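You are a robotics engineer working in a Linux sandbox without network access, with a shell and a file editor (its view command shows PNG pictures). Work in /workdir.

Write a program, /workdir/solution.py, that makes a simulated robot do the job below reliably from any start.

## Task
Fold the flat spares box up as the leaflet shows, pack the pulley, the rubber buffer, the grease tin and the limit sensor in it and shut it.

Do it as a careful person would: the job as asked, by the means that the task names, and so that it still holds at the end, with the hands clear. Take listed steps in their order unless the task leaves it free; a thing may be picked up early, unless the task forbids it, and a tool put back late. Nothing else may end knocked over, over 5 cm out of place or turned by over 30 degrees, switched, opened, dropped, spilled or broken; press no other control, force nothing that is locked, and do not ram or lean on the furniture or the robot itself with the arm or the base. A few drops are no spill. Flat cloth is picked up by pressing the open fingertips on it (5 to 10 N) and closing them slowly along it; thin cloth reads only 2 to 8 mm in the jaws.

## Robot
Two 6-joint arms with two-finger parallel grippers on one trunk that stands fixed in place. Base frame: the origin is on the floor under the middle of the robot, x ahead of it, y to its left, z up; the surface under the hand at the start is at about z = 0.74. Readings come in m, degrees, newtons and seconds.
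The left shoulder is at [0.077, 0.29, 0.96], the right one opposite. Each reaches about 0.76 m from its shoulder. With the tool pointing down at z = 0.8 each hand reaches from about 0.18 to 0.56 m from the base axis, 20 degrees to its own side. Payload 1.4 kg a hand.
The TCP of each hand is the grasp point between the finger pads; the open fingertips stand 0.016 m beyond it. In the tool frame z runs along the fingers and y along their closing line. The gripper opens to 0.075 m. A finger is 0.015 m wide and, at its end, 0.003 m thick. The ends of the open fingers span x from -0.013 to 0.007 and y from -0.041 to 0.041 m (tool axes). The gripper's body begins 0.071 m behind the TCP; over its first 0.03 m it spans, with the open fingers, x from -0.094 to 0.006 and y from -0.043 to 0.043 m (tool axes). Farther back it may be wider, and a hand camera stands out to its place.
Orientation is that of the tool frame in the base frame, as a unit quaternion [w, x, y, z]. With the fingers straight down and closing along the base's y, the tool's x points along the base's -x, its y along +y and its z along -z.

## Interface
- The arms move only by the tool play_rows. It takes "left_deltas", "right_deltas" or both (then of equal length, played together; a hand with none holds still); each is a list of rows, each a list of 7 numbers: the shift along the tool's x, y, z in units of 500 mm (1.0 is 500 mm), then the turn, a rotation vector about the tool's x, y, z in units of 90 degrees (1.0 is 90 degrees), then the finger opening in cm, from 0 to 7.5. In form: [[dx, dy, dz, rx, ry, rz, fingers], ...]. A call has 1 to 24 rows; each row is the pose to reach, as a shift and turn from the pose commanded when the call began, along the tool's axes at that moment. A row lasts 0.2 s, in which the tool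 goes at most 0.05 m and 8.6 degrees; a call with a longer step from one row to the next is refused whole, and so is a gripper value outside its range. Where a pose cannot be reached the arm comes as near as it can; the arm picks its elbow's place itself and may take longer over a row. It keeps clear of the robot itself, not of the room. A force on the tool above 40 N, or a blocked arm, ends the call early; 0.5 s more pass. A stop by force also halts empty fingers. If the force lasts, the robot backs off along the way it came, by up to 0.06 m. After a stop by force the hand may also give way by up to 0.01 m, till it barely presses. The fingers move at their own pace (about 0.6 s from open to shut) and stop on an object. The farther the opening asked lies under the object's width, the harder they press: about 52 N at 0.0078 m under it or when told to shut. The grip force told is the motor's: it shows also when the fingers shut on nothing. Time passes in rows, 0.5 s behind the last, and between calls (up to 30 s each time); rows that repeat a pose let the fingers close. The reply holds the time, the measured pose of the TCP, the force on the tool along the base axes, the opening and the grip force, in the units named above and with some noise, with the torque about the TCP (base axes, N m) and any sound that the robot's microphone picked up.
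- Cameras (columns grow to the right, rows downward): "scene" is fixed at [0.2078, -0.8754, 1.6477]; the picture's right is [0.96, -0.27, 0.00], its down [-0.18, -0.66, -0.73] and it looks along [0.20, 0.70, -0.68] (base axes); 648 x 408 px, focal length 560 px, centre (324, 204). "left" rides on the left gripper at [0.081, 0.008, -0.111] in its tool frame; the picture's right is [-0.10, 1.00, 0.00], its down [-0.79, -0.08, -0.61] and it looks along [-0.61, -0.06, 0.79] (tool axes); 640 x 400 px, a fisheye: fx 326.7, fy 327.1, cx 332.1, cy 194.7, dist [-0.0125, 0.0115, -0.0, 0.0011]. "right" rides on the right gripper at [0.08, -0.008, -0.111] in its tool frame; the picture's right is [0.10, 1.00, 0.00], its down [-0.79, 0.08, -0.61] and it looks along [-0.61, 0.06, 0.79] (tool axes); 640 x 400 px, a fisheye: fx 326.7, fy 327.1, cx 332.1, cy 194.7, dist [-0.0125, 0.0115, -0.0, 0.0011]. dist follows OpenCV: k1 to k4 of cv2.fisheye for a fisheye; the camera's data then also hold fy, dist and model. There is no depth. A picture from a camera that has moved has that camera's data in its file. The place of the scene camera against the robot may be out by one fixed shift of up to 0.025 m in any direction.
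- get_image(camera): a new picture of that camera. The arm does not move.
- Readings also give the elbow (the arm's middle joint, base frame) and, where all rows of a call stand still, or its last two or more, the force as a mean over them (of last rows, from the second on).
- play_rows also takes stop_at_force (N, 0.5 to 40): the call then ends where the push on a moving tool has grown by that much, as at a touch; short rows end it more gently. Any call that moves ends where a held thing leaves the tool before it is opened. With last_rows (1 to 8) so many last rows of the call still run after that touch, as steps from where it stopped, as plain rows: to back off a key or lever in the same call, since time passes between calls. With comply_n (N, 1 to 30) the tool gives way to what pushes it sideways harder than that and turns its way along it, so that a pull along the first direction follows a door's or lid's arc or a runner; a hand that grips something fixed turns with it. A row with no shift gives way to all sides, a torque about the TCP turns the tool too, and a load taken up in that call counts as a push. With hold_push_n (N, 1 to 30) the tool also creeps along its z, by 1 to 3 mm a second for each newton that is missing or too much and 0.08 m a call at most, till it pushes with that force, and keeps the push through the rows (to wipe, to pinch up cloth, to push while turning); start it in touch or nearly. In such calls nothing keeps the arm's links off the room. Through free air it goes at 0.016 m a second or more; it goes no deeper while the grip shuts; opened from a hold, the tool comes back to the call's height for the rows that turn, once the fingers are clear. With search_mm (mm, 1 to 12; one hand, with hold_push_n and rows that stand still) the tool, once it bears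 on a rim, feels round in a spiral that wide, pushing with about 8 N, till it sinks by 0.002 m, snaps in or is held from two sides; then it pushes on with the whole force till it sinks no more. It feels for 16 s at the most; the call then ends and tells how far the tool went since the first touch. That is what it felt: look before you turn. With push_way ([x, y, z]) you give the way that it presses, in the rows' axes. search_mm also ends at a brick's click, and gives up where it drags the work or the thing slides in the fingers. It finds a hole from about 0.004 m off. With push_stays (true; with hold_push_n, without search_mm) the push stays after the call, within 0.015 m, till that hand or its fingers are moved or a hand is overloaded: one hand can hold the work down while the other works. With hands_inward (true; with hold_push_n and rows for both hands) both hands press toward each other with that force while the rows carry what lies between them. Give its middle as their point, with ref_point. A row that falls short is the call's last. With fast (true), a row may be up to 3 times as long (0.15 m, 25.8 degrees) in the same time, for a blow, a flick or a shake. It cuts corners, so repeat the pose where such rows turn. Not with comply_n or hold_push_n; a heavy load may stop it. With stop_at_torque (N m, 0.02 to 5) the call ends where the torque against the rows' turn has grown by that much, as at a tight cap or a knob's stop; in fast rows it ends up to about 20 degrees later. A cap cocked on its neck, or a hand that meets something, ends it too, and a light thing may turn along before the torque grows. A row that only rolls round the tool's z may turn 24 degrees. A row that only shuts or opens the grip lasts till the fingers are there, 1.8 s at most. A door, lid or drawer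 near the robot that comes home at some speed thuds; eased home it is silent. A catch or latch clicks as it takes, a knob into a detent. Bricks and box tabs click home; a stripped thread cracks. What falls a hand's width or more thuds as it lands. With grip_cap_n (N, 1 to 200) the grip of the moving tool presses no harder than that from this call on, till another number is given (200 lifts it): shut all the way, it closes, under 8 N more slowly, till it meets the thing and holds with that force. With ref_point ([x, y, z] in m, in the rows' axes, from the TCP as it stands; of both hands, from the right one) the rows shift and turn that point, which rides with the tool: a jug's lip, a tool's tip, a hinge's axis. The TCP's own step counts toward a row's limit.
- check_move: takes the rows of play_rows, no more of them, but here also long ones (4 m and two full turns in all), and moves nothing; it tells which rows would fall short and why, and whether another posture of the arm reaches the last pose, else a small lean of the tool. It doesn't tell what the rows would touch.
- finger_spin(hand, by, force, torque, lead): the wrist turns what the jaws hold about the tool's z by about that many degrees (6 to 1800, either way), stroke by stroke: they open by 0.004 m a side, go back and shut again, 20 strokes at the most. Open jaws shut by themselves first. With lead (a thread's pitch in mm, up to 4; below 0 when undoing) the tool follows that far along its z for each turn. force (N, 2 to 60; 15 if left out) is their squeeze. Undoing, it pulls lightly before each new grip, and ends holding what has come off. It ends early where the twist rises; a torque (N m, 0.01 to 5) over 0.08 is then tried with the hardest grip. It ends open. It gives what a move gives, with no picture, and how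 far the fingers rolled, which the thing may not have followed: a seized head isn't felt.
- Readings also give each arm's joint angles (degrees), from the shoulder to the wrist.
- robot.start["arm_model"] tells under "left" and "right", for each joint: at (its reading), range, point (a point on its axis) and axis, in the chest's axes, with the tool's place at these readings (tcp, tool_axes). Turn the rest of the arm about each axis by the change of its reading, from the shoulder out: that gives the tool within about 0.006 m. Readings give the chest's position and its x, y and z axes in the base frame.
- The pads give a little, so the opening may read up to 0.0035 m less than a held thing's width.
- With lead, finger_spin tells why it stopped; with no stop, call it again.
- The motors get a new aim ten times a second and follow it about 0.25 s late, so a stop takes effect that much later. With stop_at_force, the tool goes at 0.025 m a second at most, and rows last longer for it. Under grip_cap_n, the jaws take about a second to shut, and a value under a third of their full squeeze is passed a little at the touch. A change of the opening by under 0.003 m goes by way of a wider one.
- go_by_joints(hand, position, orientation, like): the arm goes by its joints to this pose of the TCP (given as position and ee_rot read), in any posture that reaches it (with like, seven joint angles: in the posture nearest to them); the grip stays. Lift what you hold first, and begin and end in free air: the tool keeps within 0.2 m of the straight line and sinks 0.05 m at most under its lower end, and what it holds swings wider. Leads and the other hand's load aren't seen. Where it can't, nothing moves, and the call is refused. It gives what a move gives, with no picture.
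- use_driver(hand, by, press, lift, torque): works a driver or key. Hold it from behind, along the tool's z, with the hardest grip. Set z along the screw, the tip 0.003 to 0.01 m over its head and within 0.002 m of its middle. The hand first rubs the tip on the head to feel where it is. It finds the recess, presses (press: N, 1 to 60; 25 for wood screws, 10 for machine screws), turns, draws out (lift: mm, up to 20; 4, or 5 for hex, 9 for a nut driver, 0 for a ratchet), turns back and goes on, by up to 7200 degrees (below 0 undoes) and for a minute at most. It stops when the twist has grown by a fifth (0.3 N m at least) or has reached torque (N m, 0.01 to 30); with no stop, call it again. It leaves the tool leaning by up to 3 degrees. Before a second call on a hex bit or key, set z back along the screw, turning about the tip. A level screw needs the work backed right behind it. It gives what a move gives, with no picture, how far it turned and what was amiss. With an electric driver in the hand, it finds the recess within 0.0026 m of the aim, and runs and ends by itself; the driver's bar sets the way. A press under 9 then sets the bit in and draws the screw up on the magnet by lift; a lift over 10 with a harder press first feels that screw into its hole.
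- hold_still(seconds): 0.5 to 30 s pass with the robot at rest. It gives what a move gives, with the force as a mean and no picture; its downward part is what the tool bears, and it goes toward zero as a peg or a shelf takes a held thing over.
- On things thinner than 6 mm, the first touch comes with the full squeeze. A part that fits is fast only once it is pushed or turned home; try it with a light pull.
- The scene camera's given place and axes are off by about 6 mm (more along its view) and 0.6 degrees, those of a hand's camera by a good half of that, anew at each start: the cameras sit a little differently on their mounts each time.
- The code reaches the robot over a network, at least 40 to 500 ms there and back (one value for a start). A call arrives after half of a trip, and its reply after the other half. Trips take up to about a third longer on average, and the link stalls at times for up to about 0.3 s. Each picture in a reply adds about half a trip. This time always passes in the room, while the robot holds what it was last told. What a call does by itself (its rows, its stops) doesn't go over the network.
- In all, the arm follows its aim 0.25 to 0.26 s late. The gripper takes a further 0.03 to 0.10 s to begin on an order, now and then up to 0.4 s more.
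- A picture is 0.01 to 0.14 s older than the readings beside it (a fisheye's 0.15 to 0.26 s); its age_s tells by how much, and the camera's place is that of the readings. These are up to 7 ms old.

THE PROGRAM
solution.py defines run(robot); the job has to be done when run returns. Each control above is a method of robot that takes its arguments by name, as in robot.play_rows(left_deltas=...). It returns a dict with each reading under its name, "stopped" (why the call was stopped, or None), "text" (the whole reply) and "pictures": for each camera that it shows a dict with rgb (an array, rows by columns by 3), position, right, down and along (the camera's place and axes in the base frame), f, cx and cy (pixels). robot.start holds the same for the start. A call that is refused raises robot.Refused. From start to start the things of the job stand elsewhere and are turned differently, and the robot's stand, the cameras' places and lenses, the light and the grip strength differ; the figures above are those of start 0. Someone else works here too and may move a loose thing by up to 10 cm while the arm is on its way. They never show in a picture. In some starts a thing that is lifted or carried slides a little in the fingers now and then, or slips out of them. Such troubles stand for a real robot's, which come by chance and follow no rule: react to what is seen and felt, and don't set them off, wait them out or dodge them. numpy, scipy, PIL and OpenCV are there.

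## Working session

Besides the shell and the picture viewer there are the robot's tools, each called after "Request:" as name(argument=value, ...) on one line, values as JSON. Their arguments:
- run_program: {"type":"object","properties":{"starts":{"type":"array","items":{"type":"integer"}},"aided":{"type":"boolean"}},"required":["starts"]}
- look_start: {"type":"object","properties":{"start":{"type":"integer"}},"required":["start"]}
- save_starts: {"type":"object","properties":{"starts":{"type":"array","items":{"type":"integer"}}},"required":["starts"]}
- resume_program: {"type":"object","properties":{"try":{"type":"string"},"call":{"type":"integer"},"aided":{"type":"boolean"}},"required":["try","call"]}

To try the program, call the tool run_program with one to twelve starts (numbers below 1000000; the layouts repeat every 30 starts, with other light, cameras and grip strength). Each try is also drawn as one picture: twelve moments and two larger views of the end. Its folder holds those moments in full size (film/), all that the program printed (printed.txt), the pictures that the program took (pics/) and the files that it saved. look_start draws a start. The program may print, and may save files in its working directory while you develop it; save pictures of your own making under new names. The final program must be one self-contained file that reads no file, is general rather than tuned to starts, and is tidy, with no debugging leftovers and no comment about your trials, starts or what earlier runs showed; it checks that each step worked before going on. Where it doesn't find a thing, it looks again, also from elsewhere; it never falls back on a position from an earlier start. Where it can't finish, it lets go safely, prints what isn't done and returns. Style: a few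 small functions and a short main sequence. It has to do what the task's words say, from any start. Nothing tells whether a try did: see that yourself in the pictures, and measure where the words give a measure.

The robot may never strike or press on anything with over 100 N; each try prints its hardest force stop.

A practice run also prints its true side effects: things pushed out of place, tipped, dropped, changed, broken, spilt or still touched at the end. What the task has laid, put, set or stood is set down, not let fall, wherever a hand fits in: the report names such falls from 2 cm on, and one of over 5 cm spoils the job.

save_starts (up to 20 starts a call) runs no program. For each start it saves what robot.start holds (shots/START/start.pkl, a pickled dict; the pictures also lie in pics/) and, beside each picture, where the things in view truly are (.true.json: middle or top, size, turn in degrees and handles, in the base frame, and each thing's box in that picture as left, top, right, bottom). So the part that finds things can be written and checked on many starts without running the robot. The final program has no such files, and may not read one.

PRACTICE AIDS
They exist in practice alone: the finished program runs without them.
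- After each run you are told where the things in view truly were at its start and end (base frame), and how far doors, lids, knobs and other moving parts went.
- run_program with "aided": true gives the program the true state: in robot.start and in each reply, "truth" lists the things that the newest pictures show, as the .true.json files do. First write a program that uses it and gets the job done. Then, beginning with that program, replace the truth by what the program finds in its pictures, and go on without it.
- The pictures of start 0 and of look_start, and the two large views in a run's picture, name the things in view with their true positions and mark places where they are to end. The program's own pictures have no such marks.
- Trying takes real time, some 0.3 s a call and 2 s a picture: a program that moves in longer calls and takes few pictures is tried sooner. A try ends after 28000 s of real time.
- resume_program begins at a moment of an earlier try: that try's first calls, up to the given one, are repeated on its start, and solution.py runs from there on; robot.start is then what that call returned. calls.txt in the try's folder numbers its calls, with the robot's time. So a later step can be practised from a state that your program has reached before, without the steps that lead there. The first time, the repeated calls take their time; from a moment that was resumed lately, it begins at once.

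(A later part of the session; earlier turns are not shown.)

```bash
cd /workdir; cat src/d_work.py src/e_carry.py
```

```text
# ---------------------------------------------------------------- moving and looking

class Worker:
    """Both arms with their cameras, and what is known of the box, the parts and the table."""

    def __init__(self, robot):
        self.robot, self.tracker = robot, Tracker()
        self.left, self.right = self.arms = [Arm(name, robot.start, self.tracker.state[errors])
                                             for name, errors in Tracker.ARMS.items()]
        self.box, self.parts, self.packed, self.sounds = self.tracker.box, {}, {}, ''
        self.free = self.station = None      # the free table, and where the box was last put

    def note(self, reply):
        for arm in self.arms:
            arm.read(reply)
        self.sounds += reply['text']
        return reply

    def move(self, plans, speed=.2, settle=1, **options):
        """Takes the arms through their way points together."""
        paths = {arm: arm.rows(ways, speed) for arm, ways in plans.items()}
        rows = [{arm: path[min(k, len(path) - 1)] for arm, path in paths.items()}
                for k in range(max(map(len, paths.values())) + settle)]
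        upsets = 0
        while rows:
            batch = [row for row in rows[:24] if len(row) == len(rows[0])]
            deltas = {arm.name + '_deltas': [arm.delta(*row[arm]) for row in batch] for arm in batch[0]}
            reply = self.note(self.robot.play_rows(**deltas, **options))
            cut = re.search(r'(?:stopped in|out of reach[^:]*:) row (\d+)', reply['text'])
            played, upsets = int(cut[1]) if cut else len(batch), upsets + bool(cut or reply['stopped'])
            rows, last = rows[played:], batch[played - 1]
            for arm in last:
                arm.commanded = last[arm][0]
                arm.in_step &= arm.name + ' hand out of reach' not in reply['text']
            if upsets > 8 or reply['stopped'] and 'left the tool' not in reply['text']:
                for arm in self.arms:
                    arm.commanded, arm.way, arm.in_step = arm.reading, Way(arm.tip(), arm.way.grip), False
                raise Mishap('a move was stopped')
            if reply['stopped']:        # card that springs off a finger stops both arms too: take up their aims again
                aims = {arm: last.get(arm, (arm.commanded, arm.way.grip)) for arm in self.arms}
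                count = max(2, *(steps(arm.reading, T, .048, 8.4) for arm, (T, _) in aims.items()))
                rows = [{arm: (between(arm.reading, T, (k + 1) / count), grip) for arm, (T, grip) in aims.items()}
                        for k in range(count)] + rows
                for arm in self.arms:
                    arm.commanded, arm.in_step = arm.reading, False

    def hover(self, arm, ways, **options):
        """A move that ends in free air. Rows are relative, so after a stop or a shortfall the pose is given in full."""
        self.move({arm: ways}, **options)
        if not arm.in_step:
            T, q = arm.command(ways[-1].tip, np.zeros(3), arm.q)
            x, y, z, w = Rotation.from_matrix(T[:3, :3]).as_quat()
            try:
                self.note(self.robot.go_by_joints(hand=arm.name, position=T[:3, 3].tolist(), orientation=[w, x, y, z],
                                                  like=np.insert(np.degrees(q), 2, 0).tolist()))
            except self.robot.Refused:
                return
            arm.commanded, arm.way, arm.in_step = T, ways[-1], True

    def go(self, arm, way, height=.075, **options):
        """To a way point in free air; a long way leads over everything lower than `height`."""
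        ways = []
        if norm((arm.way.tip - way.tip)[:2, 3]) > .04:
            ways = [raised(end, TABLE + height - end.tip[2, 3]) for end in (arm.way, way) if end.tip[2, 3] < TABLE + height]
        self.hover(arm, ways + [way], **options)

    def park(self, arm):
        self.go(arm, Way(shift(.32, arm.side * .24, TABLE + .12) @ DOWN, arm.way.grip))

    def braced(self, arm, ways, **options):
        """One hand works while the other, which holds the box down, pushes back."""
        holder = self.left if arm is self.right else self.right
        held = holder.way
        return self.move({arm: ways, holder: [Way(held.tip, held.grip, held.force * UP - .7 * way.force * (1 - UP), way.rows)
                                              for way in ways]}, **options)

    def view(self, arm):
        return View(arm, self.robot.get_image(camera=arm.name)['pictures'][arm.name])

    def look(self, arm, expected=()):
        """Brings the model up to date with a new picture; `expected` gives the angles that were just changed."""
        self.box.update(expected)
        if not self.tracker.track(self.view(arm), expected) or not self.box.lies_at(self.station, .03):
            raise Mishap('the box is not where it should be')


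def raised(way, height):
    return Way(shift(z=height) @ way.tip, way.grip)


def backed(way, length):
    """The way point drawn back along the fingers."""
    return Way(way.tip @ shift(z=-length), way.grip)


def insist(what, done, act, tries=3):
    """Acts until a check holds."""
    for _ in range(tries):
        if done():
            return
        act()
    if not done():
        raise Mishap(what)


# Where the left hand looks from, mirrored for the right: x, y, height, heading, lean.
VIEWPOINTS = [(.24, .16, .22, 0, -3), (.36, .15, .22, 0, 5), (.47, .18, .19, 0, 24), (.38, .16, .14, -65, 5)]


def leaning(place, heading, lean):
    """The hand's pose with the fingers leaning toward a heading."""
    return pose(place) @ rz(heading) @ ry(-lean) @ DOWN


def look_around(bot, viewpoints):
    views = []
    for x, y, height, heading, lean in viewpoints:
        bot.move({arm: [raised(arm.way, max(0, TABLE + .13 - arm.way.tip[2, 3])),
                        Way(leaning((x, arm.side * y, TABLE + height), arm.side * heading, lean), .075)] for arm in bot.arms})
        views += [bot.view(arm) for arm in bot.arms]
    return views


def loose_parts(bot):
    return [name for name in PARTS if name not in bot.packed]


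def note_parts(bot, views, names):
    """Notes where these parts are. Gives those that the views don't show."""
    found = {name: [seen for view in views for seen in sightings(view, name)] for name in names}
    bot.parts.update({name: max(seen, key=lambda s: s.score) for name, seen in found.items() if seen})
    return [name for name in names if not found[name]]


def find_parts(bot, names):
    """Looks from more and more places till all these parts are seen."""
    for viewpoint in VIEWPOINTS[1:3] + [(.42, .13, .15, 0, 6), (.44, .3, .15, 0, 10), (.53, .14, .15, 0, 28), (.54, .28, .15, 0, 30)]:
        if names:
            names = note_parts(bot, look_around(bot, [viewpoint]), names)
    if names:
        raise Mishap('not found: ' + ', '.join(names))


def survey(bot):
    """Calibrates the arms on the flat blank, and finds the parts and the free table."""
    views = look_around(bot, VIEWPOINTS)
    for view in views[2:6]:
        bot.tracker.seat_camera(view)
    if not bot.tracker.calibrate(views):
        views = look_around(bot, [(x + .03, y + .08, *rest) for x, y, *rest in VIEWPOINTS])
        if not bot.tracker.calibrate(views):
            raise Mishap('the flat box was not found')
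    find_parts(bot, note_parts(bot, views, PARTS))
    bot.free = free_table(views, bot.box, bot.parts)


# ---------------------------------------------------------------- carrying the parts

SLOTS = np.array([(x, y, CARD) for x in (.027, -.025) for y in (-.026, .026)])


def grasp_tip(place, heading, lean):
    """The fingertips round a part that stands at this place."""
    return leaning(place + .009 * UP, heading, lean) @ shift(z=.006 / cos(lean) - .004 * sin(lean))


def choose_grasp(bot, name):
    """The arm, heading, lean and finger opening with which a part is reached most upright."""
    _, place, lying = bot.parts[name]
    for lean in range(5, 55, 5):
        for arm in sorted(bot.arms, key=lambda arm: norm(place - arm.points[0])):
            heading, width = bearing(place - arm.points[0]), PARTS[name].width
            if name == 'limit sensor':
                quarters = round((heading - lying) / 90)
                heading, width = lying + 90 * quarters, .044 if quarters % 2 else .024
            if all(arm.reaches(shift(z=height) @ grasp_tip(place, heading, lean - 5)) for height in (0, .06)):
                return arm, heading, lean, width + .02
    raise Mishap(f'the {name} is out of reach')


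def pick_up(bot, name):
    """Looks at a part from close by and grips it. Gives the arm and its lean, or None."""
    arm, heading, lean, opening = choose_grasp(bot, name)
    place = bot.parts[name].place
    bot.park(bot.left if arm is bot.right else bot.right)
    bot.go(arm, raised(Way(grasp_tip(place, heading, lean) @ shift(z=-.03), .075), .025))
    seen = sightings(bot.view(arm), name)
    if not seen:
        find_parts(bot, [name])
        return None
    bot.parts[name] = max(seen, key=lambda s: s.score - 3 * norm(s.place - place))
    if norm(bot.parts[name].place - place) > .015:
        return None
    if name == 'limit sensor':
        heading += (bot.parts[name].heading - heading + 45) % 90 - 45
    grasp = Way(grasp_tip(bot.parts[name].place, heading, lean), opening)
    bot.move({arm: [raised(grasp, .028), grasp]}, speed=.1)
    bot.move({arm: [Way(grasp.tip)]}, settle=3, grip_cap_n=20)
    if arm.width > .012:
        return arm, lean
    bot.hover(arm, [grasp, raised(grasp, .06)], grip_cap_n=200)


def carry(bot, name, destination, height):
    """One go at taking a part to the place and heading that `destination` gives for the arm that holds it."""
    grasp = pick_up(bot, name)
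    if not grasp:
        return
    arm, lean = grasp
    source, width = arm.way, arm.width

    def goal():
        place, heading = destination(arm)
        return Way(grasp_tip(place + .001 * UP, heading, max(min(lean, 10), lean - 18)))

    try:
        bot.move({arm: [raised(source, height), raised(goal(), height)]})
        bot.look(arm)
    except Mishap:
        bot.move({arm: [raised(source, height), source]}, speed=.1)
        raise
    if arm.width > .012:
        bot.move({arm: [raised(goal(), height - .01), goal()]}, speed=.1, settle=2)
    held, free = arm.width > .012, Way(arm.way.tip, width + .01, rows=3)
    bot.hover(arm, [free, Way(raised(goal(), height + .005).tip, free.grip)], grip_cap_n=200)
    bot.parts[name] = bot.parts[name]._replace(place=destination(arm)[0])
    if not held:
        find_parts(bot, [name])


def clear_way(bot, goal):
    """Moves the parts that lie where the box is to be slid and worked on."""
    path = [between(bot.box.pose, goal, share) for share in np.linspace(0, 1, 6)[1:]]
    needed = np.any([covered(bot.box, place, .02) for place in path], 0) | covered(bot.box, goal, .042)

    def aside(name):
        return not needed[distances(bot.parts[name].place) < CELL].any()

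    def move_aside(name):
        room = bot.free & ~needed
        for other in PARTS.keys() - {name}:
            room &= distances(bot.parts[other].place) > .05
        place = nearest_room(room, bot.parts[name].place, .008, .03, .02, .02)
        carry(bot, name, lambda arm: (place, bearing(place - arm.points[0])), .028)

    for name in loose_parts(bot):
        insist(f'the {name} could not be moved out of the way', lambda: aside(name), lambda: move_aside(name), 5)
```

```bash
cd /workdir; cat src/f_fold.py
```

```text
# ---------------------------------------------------------------- holding and sliding the box

def drag_blank(bot, goal):
    """Slides the flat blank with the fingertips of both hands, which go farther than the card since the arms give."""
    spots, start = {bot.left: (0, .11 if bot.box['front wall'] < 10 else .01, CARD), bot.right: (0, -.15, CARD)}, bot.box.pose

    def way(arm, share, press=0, rows=1):
        pull = apply(goal, spots[arm]) - apply(start, spots[arm])
        beyond = pull * [.25 if pull[0] > 0 else .1, .06, 0] + .016 * pull / max(norm(pull), .012)
        return Way(pose(apply(between(start, goal, share), spots[arm]) + share * beyond) @ DOWN, 0, -press * UP, rows)

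    count = max(3, *(steps(way(arm, 0).tip, way(arm, 1).tip, .017, 8) for arm in spots))
    bot.move({arm: [raised(arm.way, .02), raised(way(arm, 0), .04)] for arm in spots})
    bot.move({arm: [raised(way(arm, 0), -.001), way(arm, 0, 8, 2)] for arm in spots}, speed=.06, settle=0)
    bot.move({arm: [way(arm, (k + 1) / count, 8) for k in range(count)] for arm in spots}, hold_push_n=5)
    bot.move({arm: [way(arm, 1, -2, 8), raised(way(arm, 1), .09)] for arm in spots})
    bot.box.state[:3], bot.station = (*goal[:2, 3], bearing(goal[:, 0])), goal
    for arm in spots:
        arm.in_step = False
        bot.hover(arm, [arm.way])
        bot.look(arm)


def place_blank(bot):
    """Brings the blank square before the robot, with table all round it for the fingers."""
    goal = pose(nearest_room(bot.free & (GRID[..., 0] > .18), np.array([.352, .03]), .14, .12, .3, .195))
    clear_way(bot, goal)
    within = .016 if bot.box['near side'] < 40 else .03
    insist('the blank could not be slid into place', lambda: bot.box.lies_at(goal, within), lambda: drag_blank(bot, goal))
    bot.station = bot.box.pose


def inspect(bot, arm, y, expected=()):
    """Looks down on the box from above this place along it."""
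    bot.go(arm, Way(bot.box.pose @ shift(.03, y, .12) @ DOWN, .075))
    bot.look(arm, expected)


def hold_down(bot, arm, place, lean, force):
    def way():
        return Way(bot.box.pose @ shift(*place) @ rx(lean) @ DOWN, 0, -force * UP, 3)

    bot.go(arm, backed(way(), .07))
    bot.look(arm)
    bot.move({arm: [backed(way(), .02), raised(way(), -.001), raised(way(), -.001), way()]}, speed=.08)


def let_up(bot, arm):
    bot.move({arm: [Way(arm.way.tip, rows=2), backed(arm.way, .07)]}, settle=0)


def wall_grip(place, height, opening):
    return Way(place @ shift(0, .073, height) @ DOWN, opening)


def slide_box(bot, goal):
    """Takes the box by its front wall and slides it; the left hand keeps hold."""
    arm = bot.left
    clear_way(bot, goal)
    bot.park(bot.right)
    bot.go(arm, wall_grip(bot.box.pose, .08, .04))
    bot.look(arm)
    bot.move({arm: [wall_grip(bot.box.pose, .06, .04), wall_grip(bot.box.pose, .025, .04)]})
    bot.move({arm: [wall_grip(bot.box.pose, .025, 0)]}, settle=3, grip_cap_n=12)
    bot.move({arm: [wall_grip(goal, .025, 0)]}, speed=.1, settle=2)
    bot.box.state[:3], bot.station = (*goal[:2, 3], bearing(goal[:, 0])), goal


def release_wall(bot):
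    free = Way(bot.left.way.tip, .04, rows=3)
    bot.hover(bot.left, [free, raised(free, .06)], grip_cap_n=200)
    bot.look(bot.left)


# ---------------------------------------------------------------- folding

# How a hand works on a panel: its place along the crease, its turn and roll, how far the edge is pried up, the
# crease's moment, how far the panel is bent, and the angles between which it has to come to rest.
Fold = namedtuple('Fold', 'along turn roll pried moment top least most')
FOLDS = {
    'inner wall': Fold(0, 0, 0, 42, 0, 0, 0, 0),
    'far side': Fold(-.044, 0, -17, 37, .2, 150, 62, 80),
    'near side': Fold(.044, 180, 17, 37, .2, 150, 62, 80),
    'far wing': Fold(.033, 180, 24, 39, .26, 168, 84, 96),
    'near wing': Fold(-.033, 0, -24, 39, .26, 168, 84, 96),
    'flap': Fold(0, 180, 0, 39, .125, 116, 45, 65),
}


def fold_frame(box, name):
    return box.pose @ CREASES[name] @ shift(x=FOLDS[name].along)


def outer_finger(box, name, y, z, lead, opening):
    """The hand's pose with its outer fingertip at (y, z) from a crease, and lower than the inner one by `lead`."""
    fold = FOLDS[name]
    corner = fold_frame(box, name) @ shift(0, y, z + .005 * abs(sin(fold.roll)))
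    return corner @ rx(-lead) @ shift(y=-opening / 2) @ ry(fold.roll) @ rz(fold.turn) @ DOWN


def over_panel(box, name):
    """From where the lifted edge of a panel shows against the table."""
    return Way(outer_finger(box, name, PANELS[name].length + .008, .05, 0, .06) @ shift(x=.035), .06)


def pry(bot, arm, name):
    """Sets one fingertip against a flat panel's edge, slides the other over the card up to its crease, pinches and
    tips the edge up."""
    box, fold, length = bot.box, FOLDS[name], PANELS[name].length
    frame, opening = fold_frame(box, name), min(.075, length + .028)

    def way(gap, height, inward=0, down=0, rows=1):
        return Way(outer_finger(box, name, length + gap, height - CARD / 2, 5.5, opening), opening,
                   frame[:3, :3] @ (0, -inward, -down), rows)

    bot.hover(arm, [way(.009, .015)], grip_cap_n=11)
    height = .001
    for _ in range(4):
        bot.braced(arm, [way(.009, height + .003), way(.008, height), way(-.001, height, rows=2), way(0, height, 3, 0, 2)], speed=.06)
        gap = -arm.lag() @ frame[:3, 1]
        if abs(gap) < .004:
            break
        height += .0008 * np.sign(gap)      # the finger stuck on the table, or went over the edge
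        bot.braced(arm, [way(gap, height + .004)], settle=0)
    bot.braced(arm, [way(0, 0, 3, 2), way(0, 0, 3, 17, 2)], speed=.06)
    for down in (17, 13, 9):
        bot.move({arm: [way(0, 0, 2, down)._replace(grip=length + .001)]}, settle=3)
        if arm.width < length + .007:
            break
    width = arm.width
    pivot = frame @ shift(0, length - width - .001, CARD / 2)
    start = outer_finger(box, name, length, -CARD / 2, np.degrees(CARD / width), width)
    top = bearing((length * cos(fold.pried) + width - length, length * sin(fold.pried)))
    ways = [Way(pivot @ rx(angle) @ inv(pivot) @ start, 0, -17 * UP) for angle in np.linspace(4, top, 6)]
    bot.braced(arm, ways[:1], settle=0)
    w1 = arm.width
    bot.braced(arm, ways, grip_cap_n=22)
    w2 = arm.width
    free = Way(arm.way.tip, min(.075, arm.width + .014), rows=2)
    bot.hover(arm, [free._replace(force=.7 * arm.way.force, rows=1), free, raised(free, .025), over_panel(box, name)],
              grip_cap_n=200)
    bot.look(arm, {name: 8})
    return f'{(width - length)*1000:.0f}/{(w1 - length)*1000:.0f}/{(w2 - length)*1000:.0f} h{height*1000:.1f} g{gap*1000:.0f} N{down}'


def lift_edge(bot, arm, name):
    """Pries until a fingertip fits under the edge."""
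    bot.go(arm, over_panel(bot.box, name))
    bot.look(arm, {name: bot.box[name]})
    insist(f'the edge of the {name} could not be lifted', lambda: bot.box[name] > 7.5,
           lambda: pry(bot, arm, name), 6)


def sweep(bot, arm, name):
    """Gets a fingertip under the lifted edge and bends the panel far past upright, since card springs back."""
    box, fold, length, start = bot.box, FOLDS[name], PANELS[name].length, bot.box[name]
    bite, opening = np.clip(length * sin(start) + .0005, .003, .007), .05

    def at(y, z, lead, force=(0, 0, 0), rows=1):
        return Way(outer_finger(box, name, y, z, lead, opening), opening, fold_frame(box, name)[:3, :3] @ force, rows)

    def way(angle, back=0., up=0., push=1):
        outward, onward = rx(angle)[:3, 1], rx(angle)[:3, 2]
        moment = fold.moment * np.interp(angle, [0, 20, 90], [0, .65, .8]) * np.clip((angle - start) / 15, 0, 1)
        force = onward * moment / length - outward * np.interp(angle, [20, 50, 80], [6, 4, 0])
        return at(length * cos(angle) + CARD / 2 * sin(angle) + back,
                  length * sin(angle) - np.interp(angle, [start, max(60, start + 1)], [bite, .0135]) + up,
                  np.interp(angle, [60, 120], [8, 3]), force * push)

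    bot.hover(arm, [way(start, .007, .025, 0)])
    bot.braced(arm, [way(start, .007, -.001, 0), way(start, 0, -.001, 0), way(start, 0, -.001)._replace(rows=2)], speed=.06)
    bot.braced(arm, [way(angle) for angle in np.linspace(start, 90, 11)[1:]])
    if fold.top < 120:
        bot.braced(arm, [way(97), way(fold.top - 6)], settle=2)
        bot.braced(arm, [way(90, push=0), way(70, push=0), way(55, .006, .035, 0)])
    else:
        y, z, push = -.6 * length, .48 * length, .83 * fold.moment / length
        ways = [at(-.3 * length, .62 * length, 4, (0, -1.3 * push, -1), 2)]
        for _ in range(3):
            bot.braced(arm, ways + [at(y, z, 3, (0, -push, -3), 2)])
            lag = (inv(fold_frame(box, name)) @ arm.tip())[1, 3] + opening / 2 - y
            ways, push = [], push + np.clip(300 * lag, -3, 3)
            if lag < .004:
                break
        low = y * np.tan(np.radians(fold.top))
        bot.braced(arm, [at(y, z, 3, (0, -push, -3), 2), at(y, low, 3, (0, -.6 * push, -9), 4)], settle=2)
        bot.braced(arm, [at(y, z, 3, rows=3), at(0, .7 * length, 5, rows=2), at(.012, length + .025, 5)])
    bot.look(arm, {name: (fold.least + fold.most) / 2})


def raise_panel(bot, arm, name):
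    def act():
        if bot.box[name] < 40:
            lift_edge(bot, arm, name)
        sweep(bot, arm, name)

    insist(f'the {name} is not up', lambda: bot.box[name] > FOLDS[name].least, act, 4)


def fold_sides(bot):
    """The inner wall's edge is pried up first, while there is still room for the hand."""
    place_blank(bot)
    if bot.box['inner wall'] < 7.5:
        hold_down(bot, bot.right, (0, -.16, CARD), 15, 14)
        lift_edge(bot, bot.left, 'inner wall')
        let_up(bot, bot.right)
    hold_down(bot, bot.right, (-.008, -.052, CARD), 21, 20)
    for name in ('far side', 'near side'):
        raise_panel(bot, bot.left, name)
    let_up(bot, bot.right)


def push_ear(bot, arm, name):
    """Takes an ear round with the closed fingers; its side gives way a little."""
    box, side, start = bot.box, PANELS[name].parent, bot.box[name]
    far, front = 1 if 'far' in name else -1, 1 if 'front' in name else -1

    def way(angle, back=0., up=0., push=1):
        ear = box.crease(name, {side: np.interp(angle, [30, 110], [box[side], 88])}) @ rx(angle)
        tip = pose(apply(ear, (far * .002, .036, -.0063 - back)) + up * UP, box.pose[:3, :3]) @ rx(-10 * front) @ rz(20 * front)
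        return Way(tip @ DOWN, 0, ear[:3, 2] * push * np.clip((angle - start) / 20, 0, 1))

    bot.go(arm, way(start, .018, .05, 0))
    bot.look(arm)
    bot.move({arm: [way(start, .018, 0, 0)] + [way(angle) for angle in np.linspace(start, 138, 11)]}, speed=.1, settle=2)
    bot.hover(arm, [way(angle, push=0) for angle in (120, 105, 90)] + [way(90, .004, .06, 0)], speed=.1)
    bot.look(arm, {name: 70, side: box[side] - 3})


def hold_base(bot):
    """The right hand holds the base down while the left one works on the front."""
    bot.go(bot.left, Way(bot.box.pose @ shift(.09, .12, .09) @ rx(-10) @ DOWN))
    hold_down(bot, bot.right, (0, -.03, CARD), 15, 18)


def fold_ears(bot):
    def fold_pair(arm, end):
        for name in (f'far {end} ear', f'near {end} ear'):
            insist(f'the {name} is not in', lambda: bot.box[name] > 52, lambda: push_ear(bot, arm, name))

    place_blank(bot)
    bot.park(bot.right)
    hold_down(bot, bot.left, (0, .055, CARD), -18, 14)
    fold_pair(bot.right, 'back')
    let_up(bot, bot.left)
    hold_base(bot)
    fold_pair(bot.left, 'front')


LOCKED = {'far side': 89, 'near side': 89, 'far front ear': 90, 'near front ear': 90, 'front wall': 89.5, 'inner wall': 180}
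SPRUNG = {'far side': 81, 'near side': 81, 'far front ear': 80, 'near front ear': 80, 'inner wall': 100}


def on_inner_wall(wall, roll, reach=.0458):
    """A point on the inner wall's face and the way that it folds, in the frame of the front wall's crease."""
    top, rest = split_roll(roll)
    inner = rx(wall) @ shift(y=.0471) @ rx(top) @ shift(y=.0069) @ rx(rest)
    return apply(inner, (0, reach, -CARD / 2)), inner[:3, 2]


def raise_front_wall(bot):
    """Curls the front wall up from its free edge."""
    box, arm, opening = bot.box, bot.left, .025

    def way(wall, roll, back=0., up=0., push=1):
        frame, (edge, onward), slope = box.crease('front wall'), on_inner_wall(wall, roll), wall + roll
        bite = np.clip(on_inner_wall(*start)[0][2], .003, .011)
        force = onward * np.interp(roll - start[1], [0, 25], [0, 2.4]) - rx(slope)[:3, 1] * np.interp(slope, [40, 100, 130], [4, 2, 0])
        tip = pose(edge - bite * rx(max(slope, 70))[:3, 1] + (0, back, up)) @ rx(-np.interp(slope, [60, 150], [20, 8]))
        return Way(frame @ tip @ shift(y=-opening / 2) @ DOWN, opening, frame[:3, :3] @ force * push)

    start = box['front wall'], box['inner wall']
    bot.go(arm, way(*start, .02, .05, 0))
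    bot.look(arm, {'inner wall': box['inner wall']})
    start = box['front wall'], box['inner wall']
    bot.braced(arm, [way(*start, .012, .02, 0), way(*start, .012, -.001, 0), way(*start, 0, -.001, 0),
                     way(*start, 0, -.001)._replace(rows=2)], speed=.06)
    curl = [(start[0] + 1, start[1] + 8), (3, 32), (5, 45), (7, 60), (10, 75), (15, 90), (25, 100), (40, 102), (55, 100)]
    bot.braced(arm, [way(*angles) for angles in curl if sum(angles) > sum(start)], speed=.1)
    bot.braced(arm, [way(*angles, push=0) for angles in ((50, 80), (40, 60), (30, 45))] + [way(25, 40, .02, .04, 0)])
    bot.look(arm, {'front wall': 25, 'inner wall': 45})


def pinch_side(bot, name):
    """The right hand sets a side upright and holds it. Gives the way points to let go by."""
    arm, far = bot.right, 1 if 'far' in name else -1

    def way(out, height, opening, rows=1):
        return Way(bot.box.pose @ shift(far * (.0715 + out), -.05, height) @ ry(-2 * far) @ rx(22) @ rz(90) @ DOWN, opening, rows=rows)

    bot.go(arm, way(.006, .075, .045))
    bot.move({arm: [way(.006, .022, .045)]}, speed=.1)
    bot.move({arm: [way(0, .022, 0, 3)]}, settle=2, grip_cap_n=25)
    return [way(.003, .022, .04, 2), way(.003, .075, .04)]


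def on_double_wall(box, opening, rows=2):
    return Way(box.pose @ shift(.018, .0725, .021) @ ry(13) @ DOWN, opening, -6 * UP, rows)


def roll_inner_wall(bot):
    """One fingertip on the inner wall stands the front wall up till the other meets that. The two then pinch across
    the corner and roll the inner wall over the ears."""
    box, arm = bot.box, bot.left
    frame, start = box.crease('front wall') @ shift(x=.018), (box['front wall'], box['inner wall'])

    def way(wall, roll, inward=0, down=0, back=0., rows=1):
        roll = max(roll, start[1])
        inner = on_inner_wall(wall, roll, .021)[0] + (0, back + np.interp(wall + roll, [90, 140], [.003, 0]), 0)
        span = apply(rx(wall), (0, .026, -CARD / 2)) - inner if wall > 85 else (0, .029, -.029)
        tip = frame @ pose(inner + np.divide(span, 2)) @ rx(bearing(span[1:])) @ DOWN
        return Way(tip, norm(span), frame[:3, :3] @ (0, -inward, -down), rows)

    bot.go(arm, way(*start, back=.025), height=.12)
    bot.braced(arm, [way(*start)] + [way(*angles, 4) for angles in np.linspace(start, (75, 62), 5)[1:]], speed=.08)
    bot.braced(arm, [way(86, 70, 3, 2, rows=2), way(90, 80, 2, 3, rows=3)], speed=.06)
    let_up(bot, bot.right)
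    bot.move({bot.right: pinch_side(bot, 'far side')}, grip_cap_n=200)
    release = pinch_side(bot, 'near side')
    bot.move({arm: [way(90, roll, 1, 6, rows=2) for roll in (100, 120, 135, 150, 165)] + [on_double_wall(box, .011)]}, speed=.06)
    bot.move({bot.right: release}, grip_cap_n=200)
    box.update(LOCKED)


def press_ridge(bot):
    """While the left hand holds the double wall together, the right one presses its ridge down till the tabs catch."""
    box, arm, pinch = bot.box, bot.right, bot.left.way

    def way(height, force=0, rows=1):
        tip = box.pose @ shift(-.032, .076, height) @ rz(-20) @ rx(50) @ rz(-12) @ shift(y=.0034) @ DOWN
        return Way(tip, 0, force * np.array([-.1, -.1, -1]), rows)

    bot.go(arm, backed(way(.06), .05), height=.09)
    bot.look(arm)
    bot.move({arm: [way(.065), way(.053)]}, speed=.06)
    bot.move({arm: [way(.052, 10, 3), way(.05, 22, 3), way(.047, 31, 3)]}, speed=.06)
    bot.move({bot.left: [pinch._replace(grip=grip, rows=4) for grip in (.0075, .015)]}, settle=2)
    bot.move({arm: [way(.052, 0, 4), backed(way(.06), .05), raised(backed(way(.06), .12), -.03)]})
    bot.park(arm)
    free = Way(pinch.tip, .04, rows=3)
    bot.hover(bot.left, [free, raised(free, .05)])
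    inspect(bot, bot.left, .07, {'front wall': 90})


def seat_tabs(bot):
    """Presses on the wall's top so that the tabs click home."""
    top = Way(bot.box.pose @ shift(0, .071, .051) @ rz(-90) @ DOWN)
    bot.go(bot.left, raised(top, .025))
    bot.move({bot.left: [top] + [Way(top.tip, 0, -force * UP, 3) for force in (6, 14, 22)]}, speed=.06)
    bot.hover(bot.left, [top._replace(rows=2), raised(top, .03)])


def fold_front(bot):
    box = bot.box
    if box['front wall'] < 75:
        if not bot.right.way.force.any():
            place_blank(bot)
            hold_base(bot)
        insist('the front wall is not up', lambda: box['front wall'] + box['inner wall'] > 50, lambda: raise_front_wall(bot))
        bot.sounds = ''
        roll_inner_wall(bot)
        press_ridge(bot)
        if box['front wall'] < 75:
            box.update(SPRUNG)
            raise Mishap('the inner wall sprang back')
    box.update(LOCKED)
    bot.tracker.fast = set(LOCKED)
    for _ in range(2):
        if bot.sounds.count('click') < 2:
            seat_tabs(bot)


def fold_lid_flaps(bot):
    """The tuck flap is bent less than the wings: its spring against the front wall is what keeps the lid shut."""
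    slide_box(bot, pose(nearest_room(bot.free & (GRID[..., 0] > .2), np.array([bot.box['x'], .11]), .125, .1, .3, .095)))
    release_wall(bot)
    hold_down(bot, bot.left, (0, -.15, CARD), -33, 18)
    for name in ('far wing', 'near wing', 'flap'):
        raise_panel(bot, bot.right, name)
    let_up(bot, bot.left)
    bot.park(bot.right)


def crease_back_ear(bot, name):
    """Now that the sides are fast, bends a back ear right over so that it stays square."""
    box, arm, start = bot.box, bot.right, bot.box[name]

    def way(angle, back=0., up=0., push=1):
        ear = box.crease(name) @ rx(angle)
        place = apply(ear, (0, .04, -CARD / 2 - np.interp(angle, [90, 170], [.004, .008]) - back)) + up * UP
        return Way(pose(place, box.pose[:3, :3]) @ rx(22) @ ry(-22 if 'far' in name else 0) @ DOWN, 0,
                   ear[:3, 2] * push * np.interp(angle, [start, 150, 170], [0, 1.2, 2.5]))

    bot.go(arm, way(start, .015, .05, 0))
    bot.look(arm)
    bot.move({arm: [way(start, .015, 0, 0)] + [way(angle) for angle in np.linspace(start, 174, 9)]}, speed=.1, settle=2)
    bot.hover(arm, [way(angle, push=0) for angle in (153, 131, 110)] + [way(110, .004, .05, 0)], speed=.1)
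    bot.look(arm, {name: 90})


def packing_place(bot):
    return pose(nearest_room(bot.free, np.array([.335, 0]), .08, .08, .28, .1))


def square_back_ears(bot):
    slide_box(bot, packing_place(bot))
    for name in ('far back ear', 'near back ear'):
        insist(f'the {name} is not square', lambda: bot.box[name] > 81, lambda: crease_back_ear(bot, name))
    bot.park(bot.right)
    release_wall(bot)


def centre_box(bot):
    if not bot.box.lies_at(packing_place(bot), .02):
        slide_box(bot, packing_place(bot))
        release_wall(bot)


def pack(bot):
    """The parts that need the most lean take the far slots."""
    def in_box(name):
        return apply(inv(bot.box.pose), bot.parts[name].place)

    def free_slot(_):
        slot = max(SLOTS, key=lambda slot: min([.045] + [norm(slot - taken) for taken in bot.packed.values()]))
        return apply(bot.box.pose, slot), bot.box['heading']

    centre_box(bot)
    for name in sorted(loose_parts(bot), key=lambda name: -choose_grasp(bot, name)[2]):
        insist(f'the {name} is not packed', lambda: abs(in_box(name)[:2]).max() < .065,
               lambda: carry(bot, name, free_slot, .06), 6)
        bot.packed[name] = in_box(name)
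```

```bash
cd /workdir; cat src/zdev.py src/zcoll.py off.py grid.py
```

```text
# ======== development
import pickle,sys,time,traceback,os
np.set_printoptions(formatter={'float':lambda v:f'{v:.0f}'},linewidth=250)
TN={k:'flat spares box '+k.replace('far','left').replace('near','right').replace('wing','lid wing').replace('flap','lid flap') for k in PANELS if k!='base'}
SH={k:''.join(w[0] for w in k.split()).upper() if ' ' in k else k for k in PANELS}
SH.update({'front wall':'front','far wing':'Fwing','near wing':'Nwing','back wall':'back','inner wall':'inner','wall top':'top'})
class D: tries=2; calls=0; out=None; truth={}; fresh={}; gauge=np.zeros(3); mingap=(1,''); looks=[]; fix=False; bot=None; verbose=0
def P(*a): print(D.calls,*a,file=D.out,flush=True); print(D.calls,*a,file=D.det,flush=True)
def caller(depth=2):
    f=sys._getframe(depth)
    while f.f_code.co_name in ('move','hover','go','braced','park','dmove','dlook','look','<lambda>','act','call','note'): f=f.f_back
    return f.f_code.co_name
class Proxy:
    def __init__(s,r): s.r=r; s.start=r.start; s.Refused=r.Refused
    def __getattr__(s,n):
        def call(**kw):
            D.calls+=1
            try: rep=getattr(s.r,n)(**kw)
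            except s.r.Refused as e: P('  ! refused',n,str(e)[:150]); raise
            if n=='go_by_joints': P('  ! resync',kw['hand'])
            if n=='get_image':
                D.fresh={t['name']:t for t in rep.get('truth',[])}; D.truth.update(D.fresh)
            D.reply=rep
            if n=='get_image' and 'heard' in rep['text']: P('  ! picture',[l for l in rep['text'].split('\n') if 'heard' in l])
            for l in rep['text'].split('\n'):
                if l.strip() and n!='get_image' and 'joints allow' not in l and not l.startswith(('t:','left_','right_','chest','stops so')): P('  !',caller(),l[:170])
            b=D.bot
            if n=='play_rows': D.last=(caller(),rep)
            if b and n!='get_image':
                g=gap(*[spheres(a,a.q+a.unread(a.weight(a.q)),a.width) for a in b.arms])
                if g[0]<.006: P(f'  ~ gap {g[0]*1000:.0f} {g[1]}')
            return rep
        return call
def true_angles():
    a={k:D.fresh[n]['now'] for k,n in TN.items() if n in D.fresh}
    if 'inner wall' in a and 'wall top' in a: D.split=f"{a['wall top']:.0f}+{a['inner wall']:.0f}"; a['inner wall']+=a['wall top']
    else: a.pop('inner wall',None); D.split=''
    a.pop('wall top',None); return a
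def true_pose():
    t=D.fresh.get('flat spares box')
    return None if t is None else np.array([*t['centre'][:2],(t['yaw']+360)%360-180])
_track=Tracker.track
def dtrack(s,view,moved):
    tip=lambda: (inv(s.box.pose)@view.arm.hand(view.q,view.weight)@TIP)[:3,3]
    rec=dict(call=D.calls,tag=caller(),state=s.state.copy(),spread=s.spread.copy(),postures=dict(s.postures),arm=view.arm.name,q=view.q,width=view.width,moved=dict(moved),true=true_angles(),pose=true_pose(),lens={k:v for k,v in view.lens.items() if k!='rgb'})
    before=tip(); t=time.process_time(); ok=_track(s,view,moved); t=time.process_time()-t; rec['after']=s.state.copy()
    with open('looks.pkl','ab') as f: pickle.dump(rec,f)
    tr=rec['true']; b=s.box
    ang=' '.join(f"{SH[k]}={b[k]:.0f}"+((f"({D.split})" if k=='inner wall' else f"({tr[k]:.0f})") if k in tr else '') for k in STATE[3:] if k in moved or k in tr and abs(tr[k]-b[k])>5)
    tp=rec['pose']; e='' if tp is None else (b.state[:3]-tp-D.gauge)*[1000,1000,1]
    P(rec['tag'],view.arm.name[0],('' if ok else 'LOST ')+f'{s.agreement(view):.2f}',f'd{(tip()-before)*1000}',ang,f'e{e}' if tp is not None and (abs(e).max()>3.5 or D.verbose) else '',f'slow{t:.1f}' if t>1.2 else '')
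    if D.fix:
        for k in tr:
            if abs(tr[k]-b[k])>12: b[k]=tr[k]; P('  FIX',k)
    return ok
Tracker.track=dtrack
_recover=Tracker.recover
def drecover(s,views):
    before=s.state.copy(); spread=s.spread.copy(); ok=_recover(s,views); D.fresh=D.truth; tr=true_angles(); b=s.box; tp=true_pose()
    P('recover',ok,[round(float(s.agreement(v)),2) for v in views],' '.join(f"{SH[k]}={b[k]:.0f}({tr[k]:.0f})" for k in tr if abs(tr[k]-b[k])>4),tp is not None and (b.state[:3]-tp-D.gauge)*[1000,1000,1])
    if D.fix:
        for k in tr:
            if abs(tr[k]-b[k])>9: b[k]=tr[k]
    return ok
Tracker.recover=drecover
_pry=pry
def pry(bot,arm,name):
    P(f'   pry {name} excess {_pry(bot,arm,name)}')
_move=Worker.move
def dmove(s,plans,*a,**kw):
    r=_move(s,plans,*a,**kw); c=caller(); Bi=inv(s.box.pose)
    print(D.calls,c,*[f"| {arm.name[0].upper() if arm in plans else arm.name[0]} {(Bi@arm.tip())[:3,3]*1000} lag{Bi[:3,:3]@arm.lag()*1000} w{arm.width*1000:.1f} F{Bi[:3,:3]@np.array(D.reply.get(arm.name+'_mean force',D.reply[arm.name+'_force']))} want{-Bi[:3,:3]@arm.way.force}" for arm in s.arms],file=D.det,flush=True)
    return r
Worker.move=dmove
_pick=pick_up
def pick_up(bot,name):
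    r=_pick(bot,name); t=D.truth.get(name)
    P('pick',name,r and f'{r[0].name} lean{r[1]} w{r[0].width*1000:.1f}','err',t and (bot.parts[name].place[:2]-t['centre'][:2]-D.gauge[:2])*1000); return r
def save(bot,tag):
    arms=[{k:v for k,v in a.__dict__.items() if k!='errors'} for a in bot.arms]
    for a in arms: a['way']=tuple(a['way'])
    pickle.dump(dict(state=bot.tracker.state,spread=bot.tracker.spread,postures=bot.tracker.postures,arms=arms,parts={k:tuple(v) for k,v in bot.parts.items()},free=bot.free,station=bot.station,packed=bot.packed,fast=bot.tracker.fast,calls=D.calls,gauge=D.gauge,truth=D.truth),open(tag+'.pkl','wb'))
    P('== SAVE',tag,bot.box.state[:3]*[1000,1000,1],f'cpu {time.process_time():.0f}')
def restore(robot,path):
    d=pickle.load(open(path,'rb')); bot=Worker.__new__(Worker); bot.robot=robot; t=bot.tracker=Tracker()
    t.state[:]=d['state']; t.spread=d['spread']; t.postures=d['postures']; t.fast=d.get('fast',set(LOCKED) if t.box['inner wall']>170 else set()); t.box.update(LOCKED if t.fast else {}); bot.box=t.box; bot.arms=[]
    for a,sl in zip(d['arms'],Tracker.ARMS.values()):
        arm=Arm.__new__(Arm); arm.__dict__.update(a); arm.way=Way(*a['way']); arm.errors=t.state[sl]; bot.arms.append(arm)
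    bot.left,bot.right=bot.arms; bot.parts={k:Sighting(*v) for k,v in d['parts'].items()}; bot.free=d['free']; bot.sounds=''; bot.station=d['station']; bot.packed=d['packed'] if isinstance(d['packed'],dict) else dict(zip(d['packed'],SLOTS))
    D.calls=d['calls']; D.gauge=d['gauge']; D.truth=d['truth']; return bot
def after_survey(bot):
    t=D.truth.get('flat spares box')
    if t: D.gauge=bot.box.state[:3]-[*t['centre'][:2],(t['yaw']+360)%360-180]
    P('gauge',D.gauge*[1000,1000,1],{k.split()[-1]:((v.place[:2]-D.truth[k]['centre'][:2]-D.gauge[:2])*1000,round(float(v.score),2)) for k,v in bot.parts.items() if k in D.truth},'edge',GRID[bot.free>0][:,0].min().round(3))
    cv2.imwrite('free.png',bot.free[::-1,::-1]*255)
def dev(robot,steps=None,resume=None):
    D.out=open('out.txt','w'); D.det=open('det.txt','w'); robot=Proxy(robot); D.truth={t['name']:t for t in robot.start.get('truth',[])}
    if resume:
        import glob
        f=[f for f in glob.glob(f'/workdir/runs/{resume[0]:03d}_*/{resume[1]}.pkl') if f.split('/')[-2].split('_')[1]==os.getcwd().split('_')[-1]]
        bot=restore(robot,(f or glob.glob(f'/workdir/runs/{resume[0]:03d}_*/{resume[1]}.pkl'))[0])
        steps=steps or STEPS[[s.__name__ for s in STEPS].index(resume[1])+1:]
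    else: bot=Worker(robot); pickle.dump({k:v for k,v in robot.start.items() if k!='pictures'},open('start.pkl','wb'))
    D.bot=bot
    try:
        for st in steps or STEPS:
            for attempt in range(D.tries):
                try:
                    if attempt: start_over(bot)
                    st(bot); break
                except (Mishap,robot.Refused) as e:
                    P('MISHAP',e)
                    if attempt==D.tries-1: raise
            if st is survey: after_survey(bot)
            save(bot,st.__name__)
        P('DONE')
    except (Mishap,robot.Refused) as e: P('UNFINISHED',e)
    except Exception: P('CRASH',traceback.format_exc()[-500:]); return
    let_go(bot)
_view=Worker.view
def dview(s,arm):
    v=_view(s,arm)
    with open('views.pkl','ab') as f: pickle.dump(dict(call=D.calls,tag=caller(),arm=arm.name,q=v.q,width=v.width,state=s.tracker.state.copy(),truth=D.fresh,lens={k:x for k,x in v.lens.items() if k!='rgb'}),f)
    return v
Worker.view=dview
def tr(bot,tag,arm=None,keys=('front wall','wall top','inner wall','far side','near side','far front ear','near front ear')):
    arm=arm or bot.left; rep=D.reply; seen={}
    for cam in ('scene',arm.name):
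        bot.robot.get_image(camera=cam); seen.update(D.fresh)
        if all(TN[k] in seen for k in keys): break
    Bi=inv(bot.box.pose); D.reply=rep; D.fresh=seen; tp=true_pose()
    P('TR',tag,(Bi@arm.tip())[:3,3]*1000,f'w{arm.width*1000:.1f} g{rep[arm.name+"_grip_force"]:.0f}','F',Bi[:3,:3]@np.array(rep.get(arm.name+'_mean force',rep[arm.name+'_force'])),' '.join(f"{SH[k]}={seen[TN[k]]['now']:.0f}" for k in keys if TN[k] in seen),'' if tp is None else (tp+D.gauge-bot.box.state[:3])*[1000,1000,1])
def here(): return int(os.getcwd().split('start')[-1].split('/')[0].split('_')[0])
def spheres(arm,q,w,true=True):
    T,ax,p=arm.chain(q)
    S=[]
    def add(P,r,n): S.append((*P,r,n))
    for s in (1,-1):
        for x,y,z,r in ((-.003,.002,.010,.005),(-.007,.004,-.012,.011),(-.014,.007,-.04,.017),(-.04,.004,-.058,.016)): add(apply(T,(x,s*min(w/2+y,.04),z)),r,0)
    for x in (-.079,-.044,-.009):
        for y in (-.031,0,.031): add(apply(T,(x,y,-.086)),.019,1)
    for z in (-.12,-.145,-.17): add(apply(T,(-.043,0,z)),.031,2)
    for x in (.005,.025,.045,.065): add(apply(T,(x,0,-.122)),.009,3)
    add(apply(T,(.086,0,-.118)),.02,3)
    add(p[4],.034,4); add(p[4]+.015*ax[4],.034,4); add((p[3]+p[5])/2,.036,4)
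    for s in (-.012,.012): add(p[3]+s*ax[3],.036,5)
    d=p[3]-p[2]; n=np.cross(ax[2],d/norm(d)); n*=np.sign(n[2]); 
    for s in np.linspace(0,.9,8): add(p[3]-s*d+n*.06*s*1.0,.034,5)
    add(p[2],.052,6)
    for s in np.linspace(0,.9,7): add(p[1]+s*(p[2]-p[1]),.037,7)
    S=np.array(S)
    if true: S[:,:3]=apply(arm.foot(),S[:,:3])
    return S
LINKS='finger body motor camera wrist forearm elbow upper'.split()
def gap(A,B):
    D=norm(A[:,None,:3]-B[None,:,:3],axis=2)-A[:,None,3]-B[None,:,3]
    i,j=np.unravel_index(D.argmin(),D.shape); return D[i,j],LINKS[int(A[i,4])]+'/'+LINKS[int(B[j,4])]
import pickle,glob,os,cv2,numpy as np,importlib,sys
import solution as S
from solution import *
def recs(path):
    out=[]
    if os.path.exists(path):
        with open(path,'rb') as f:
            while True:
                try: out.append(pickle.load(f))
                except EOFError: break
    return out
def setup(d):
    p=d+'/start.pkl'
    if not os.path.exists(p): p=sorted(glob.glob('/workdir/runs/*_'+d.split('_')[-1]+'/start.pkl'))[-1]
    st=pickle.load(open(p,'rb')); t=Tracker(); arms={n:Arm(n,st,t.state[s]) for n,s in Tracker.ARMS.items()}
    return t,arms
def picfiles(d):
    return [f for f in sorted(glob.glob(d+'/pics/*.png'),key=lambda f:int(os.path.basename(f).split('_')[0])) if '/000_' not in f]
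def mkview(arms,r,f):
    a=arms[r['arm']]; a.q=r['q']; a.width=r['width']
    return View(a,dict(r['lens'],rgb=cv2.imread(f)[...,::-1]))
def load(d):
    t,arms=setup(d); V=recs(d+'/views.pkl'); F=picfiles(d)
    for r,f in zip(V,F): r['file']=f; assert r['arm'] in f
    return t,arms,V
def draw(view,box,scale=1):
    im=np.uint8(np.clip(255*(view.rgb[...,::-1]/255)**.75,0,255)).copy()
    for u in view.project(box.place(POINTS)):
        if abs(u).max()<2000: cv2.circle(im,tuple(np.int32(u*4)),2,(255,120,0),-1,cv2.LINE_AA,2)
    for u in view.contour(box)[2]: cv2.circle(im,tuple(np.int32(u*4)),4,(0,0,255),-1,cv2.LINE_AA,2)
    return cv2.resize(im,None,fx=scale,fy=scale,interpolation=cv2.INTER_AREA)
def sheet(ims,cols):
    while len(ims)%cols: ims.append(ims[0]*0)
    cv2.imwrite('/workdir/v/a.png',np.vstack([np.hstack(ims[i:i+cols]) for i in range(0,len(ims),cols)]))
import sys,glob,cv2,numpy as np
ims=[cv2.imread(f) for g in sys.argv[2:] for f in sorted(glob.glob(g))]; n=int(sys.argv[1])
h=max(i.shape[0] for i in ims); w=max(i.shape[1] for i in ims); ims=[np.pad(i,((0,h-i.shape[0]),(0,w-i.shape[1]),(0,0))) for i in ims]
ims+=[ims[0]*0]*(-len(ims)%n); cv2.imwrite('/workdir/v/g.png',np.vstack([np.hstack(ims[i:i+n]) for i in range(0,len(ims),n)]))
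```

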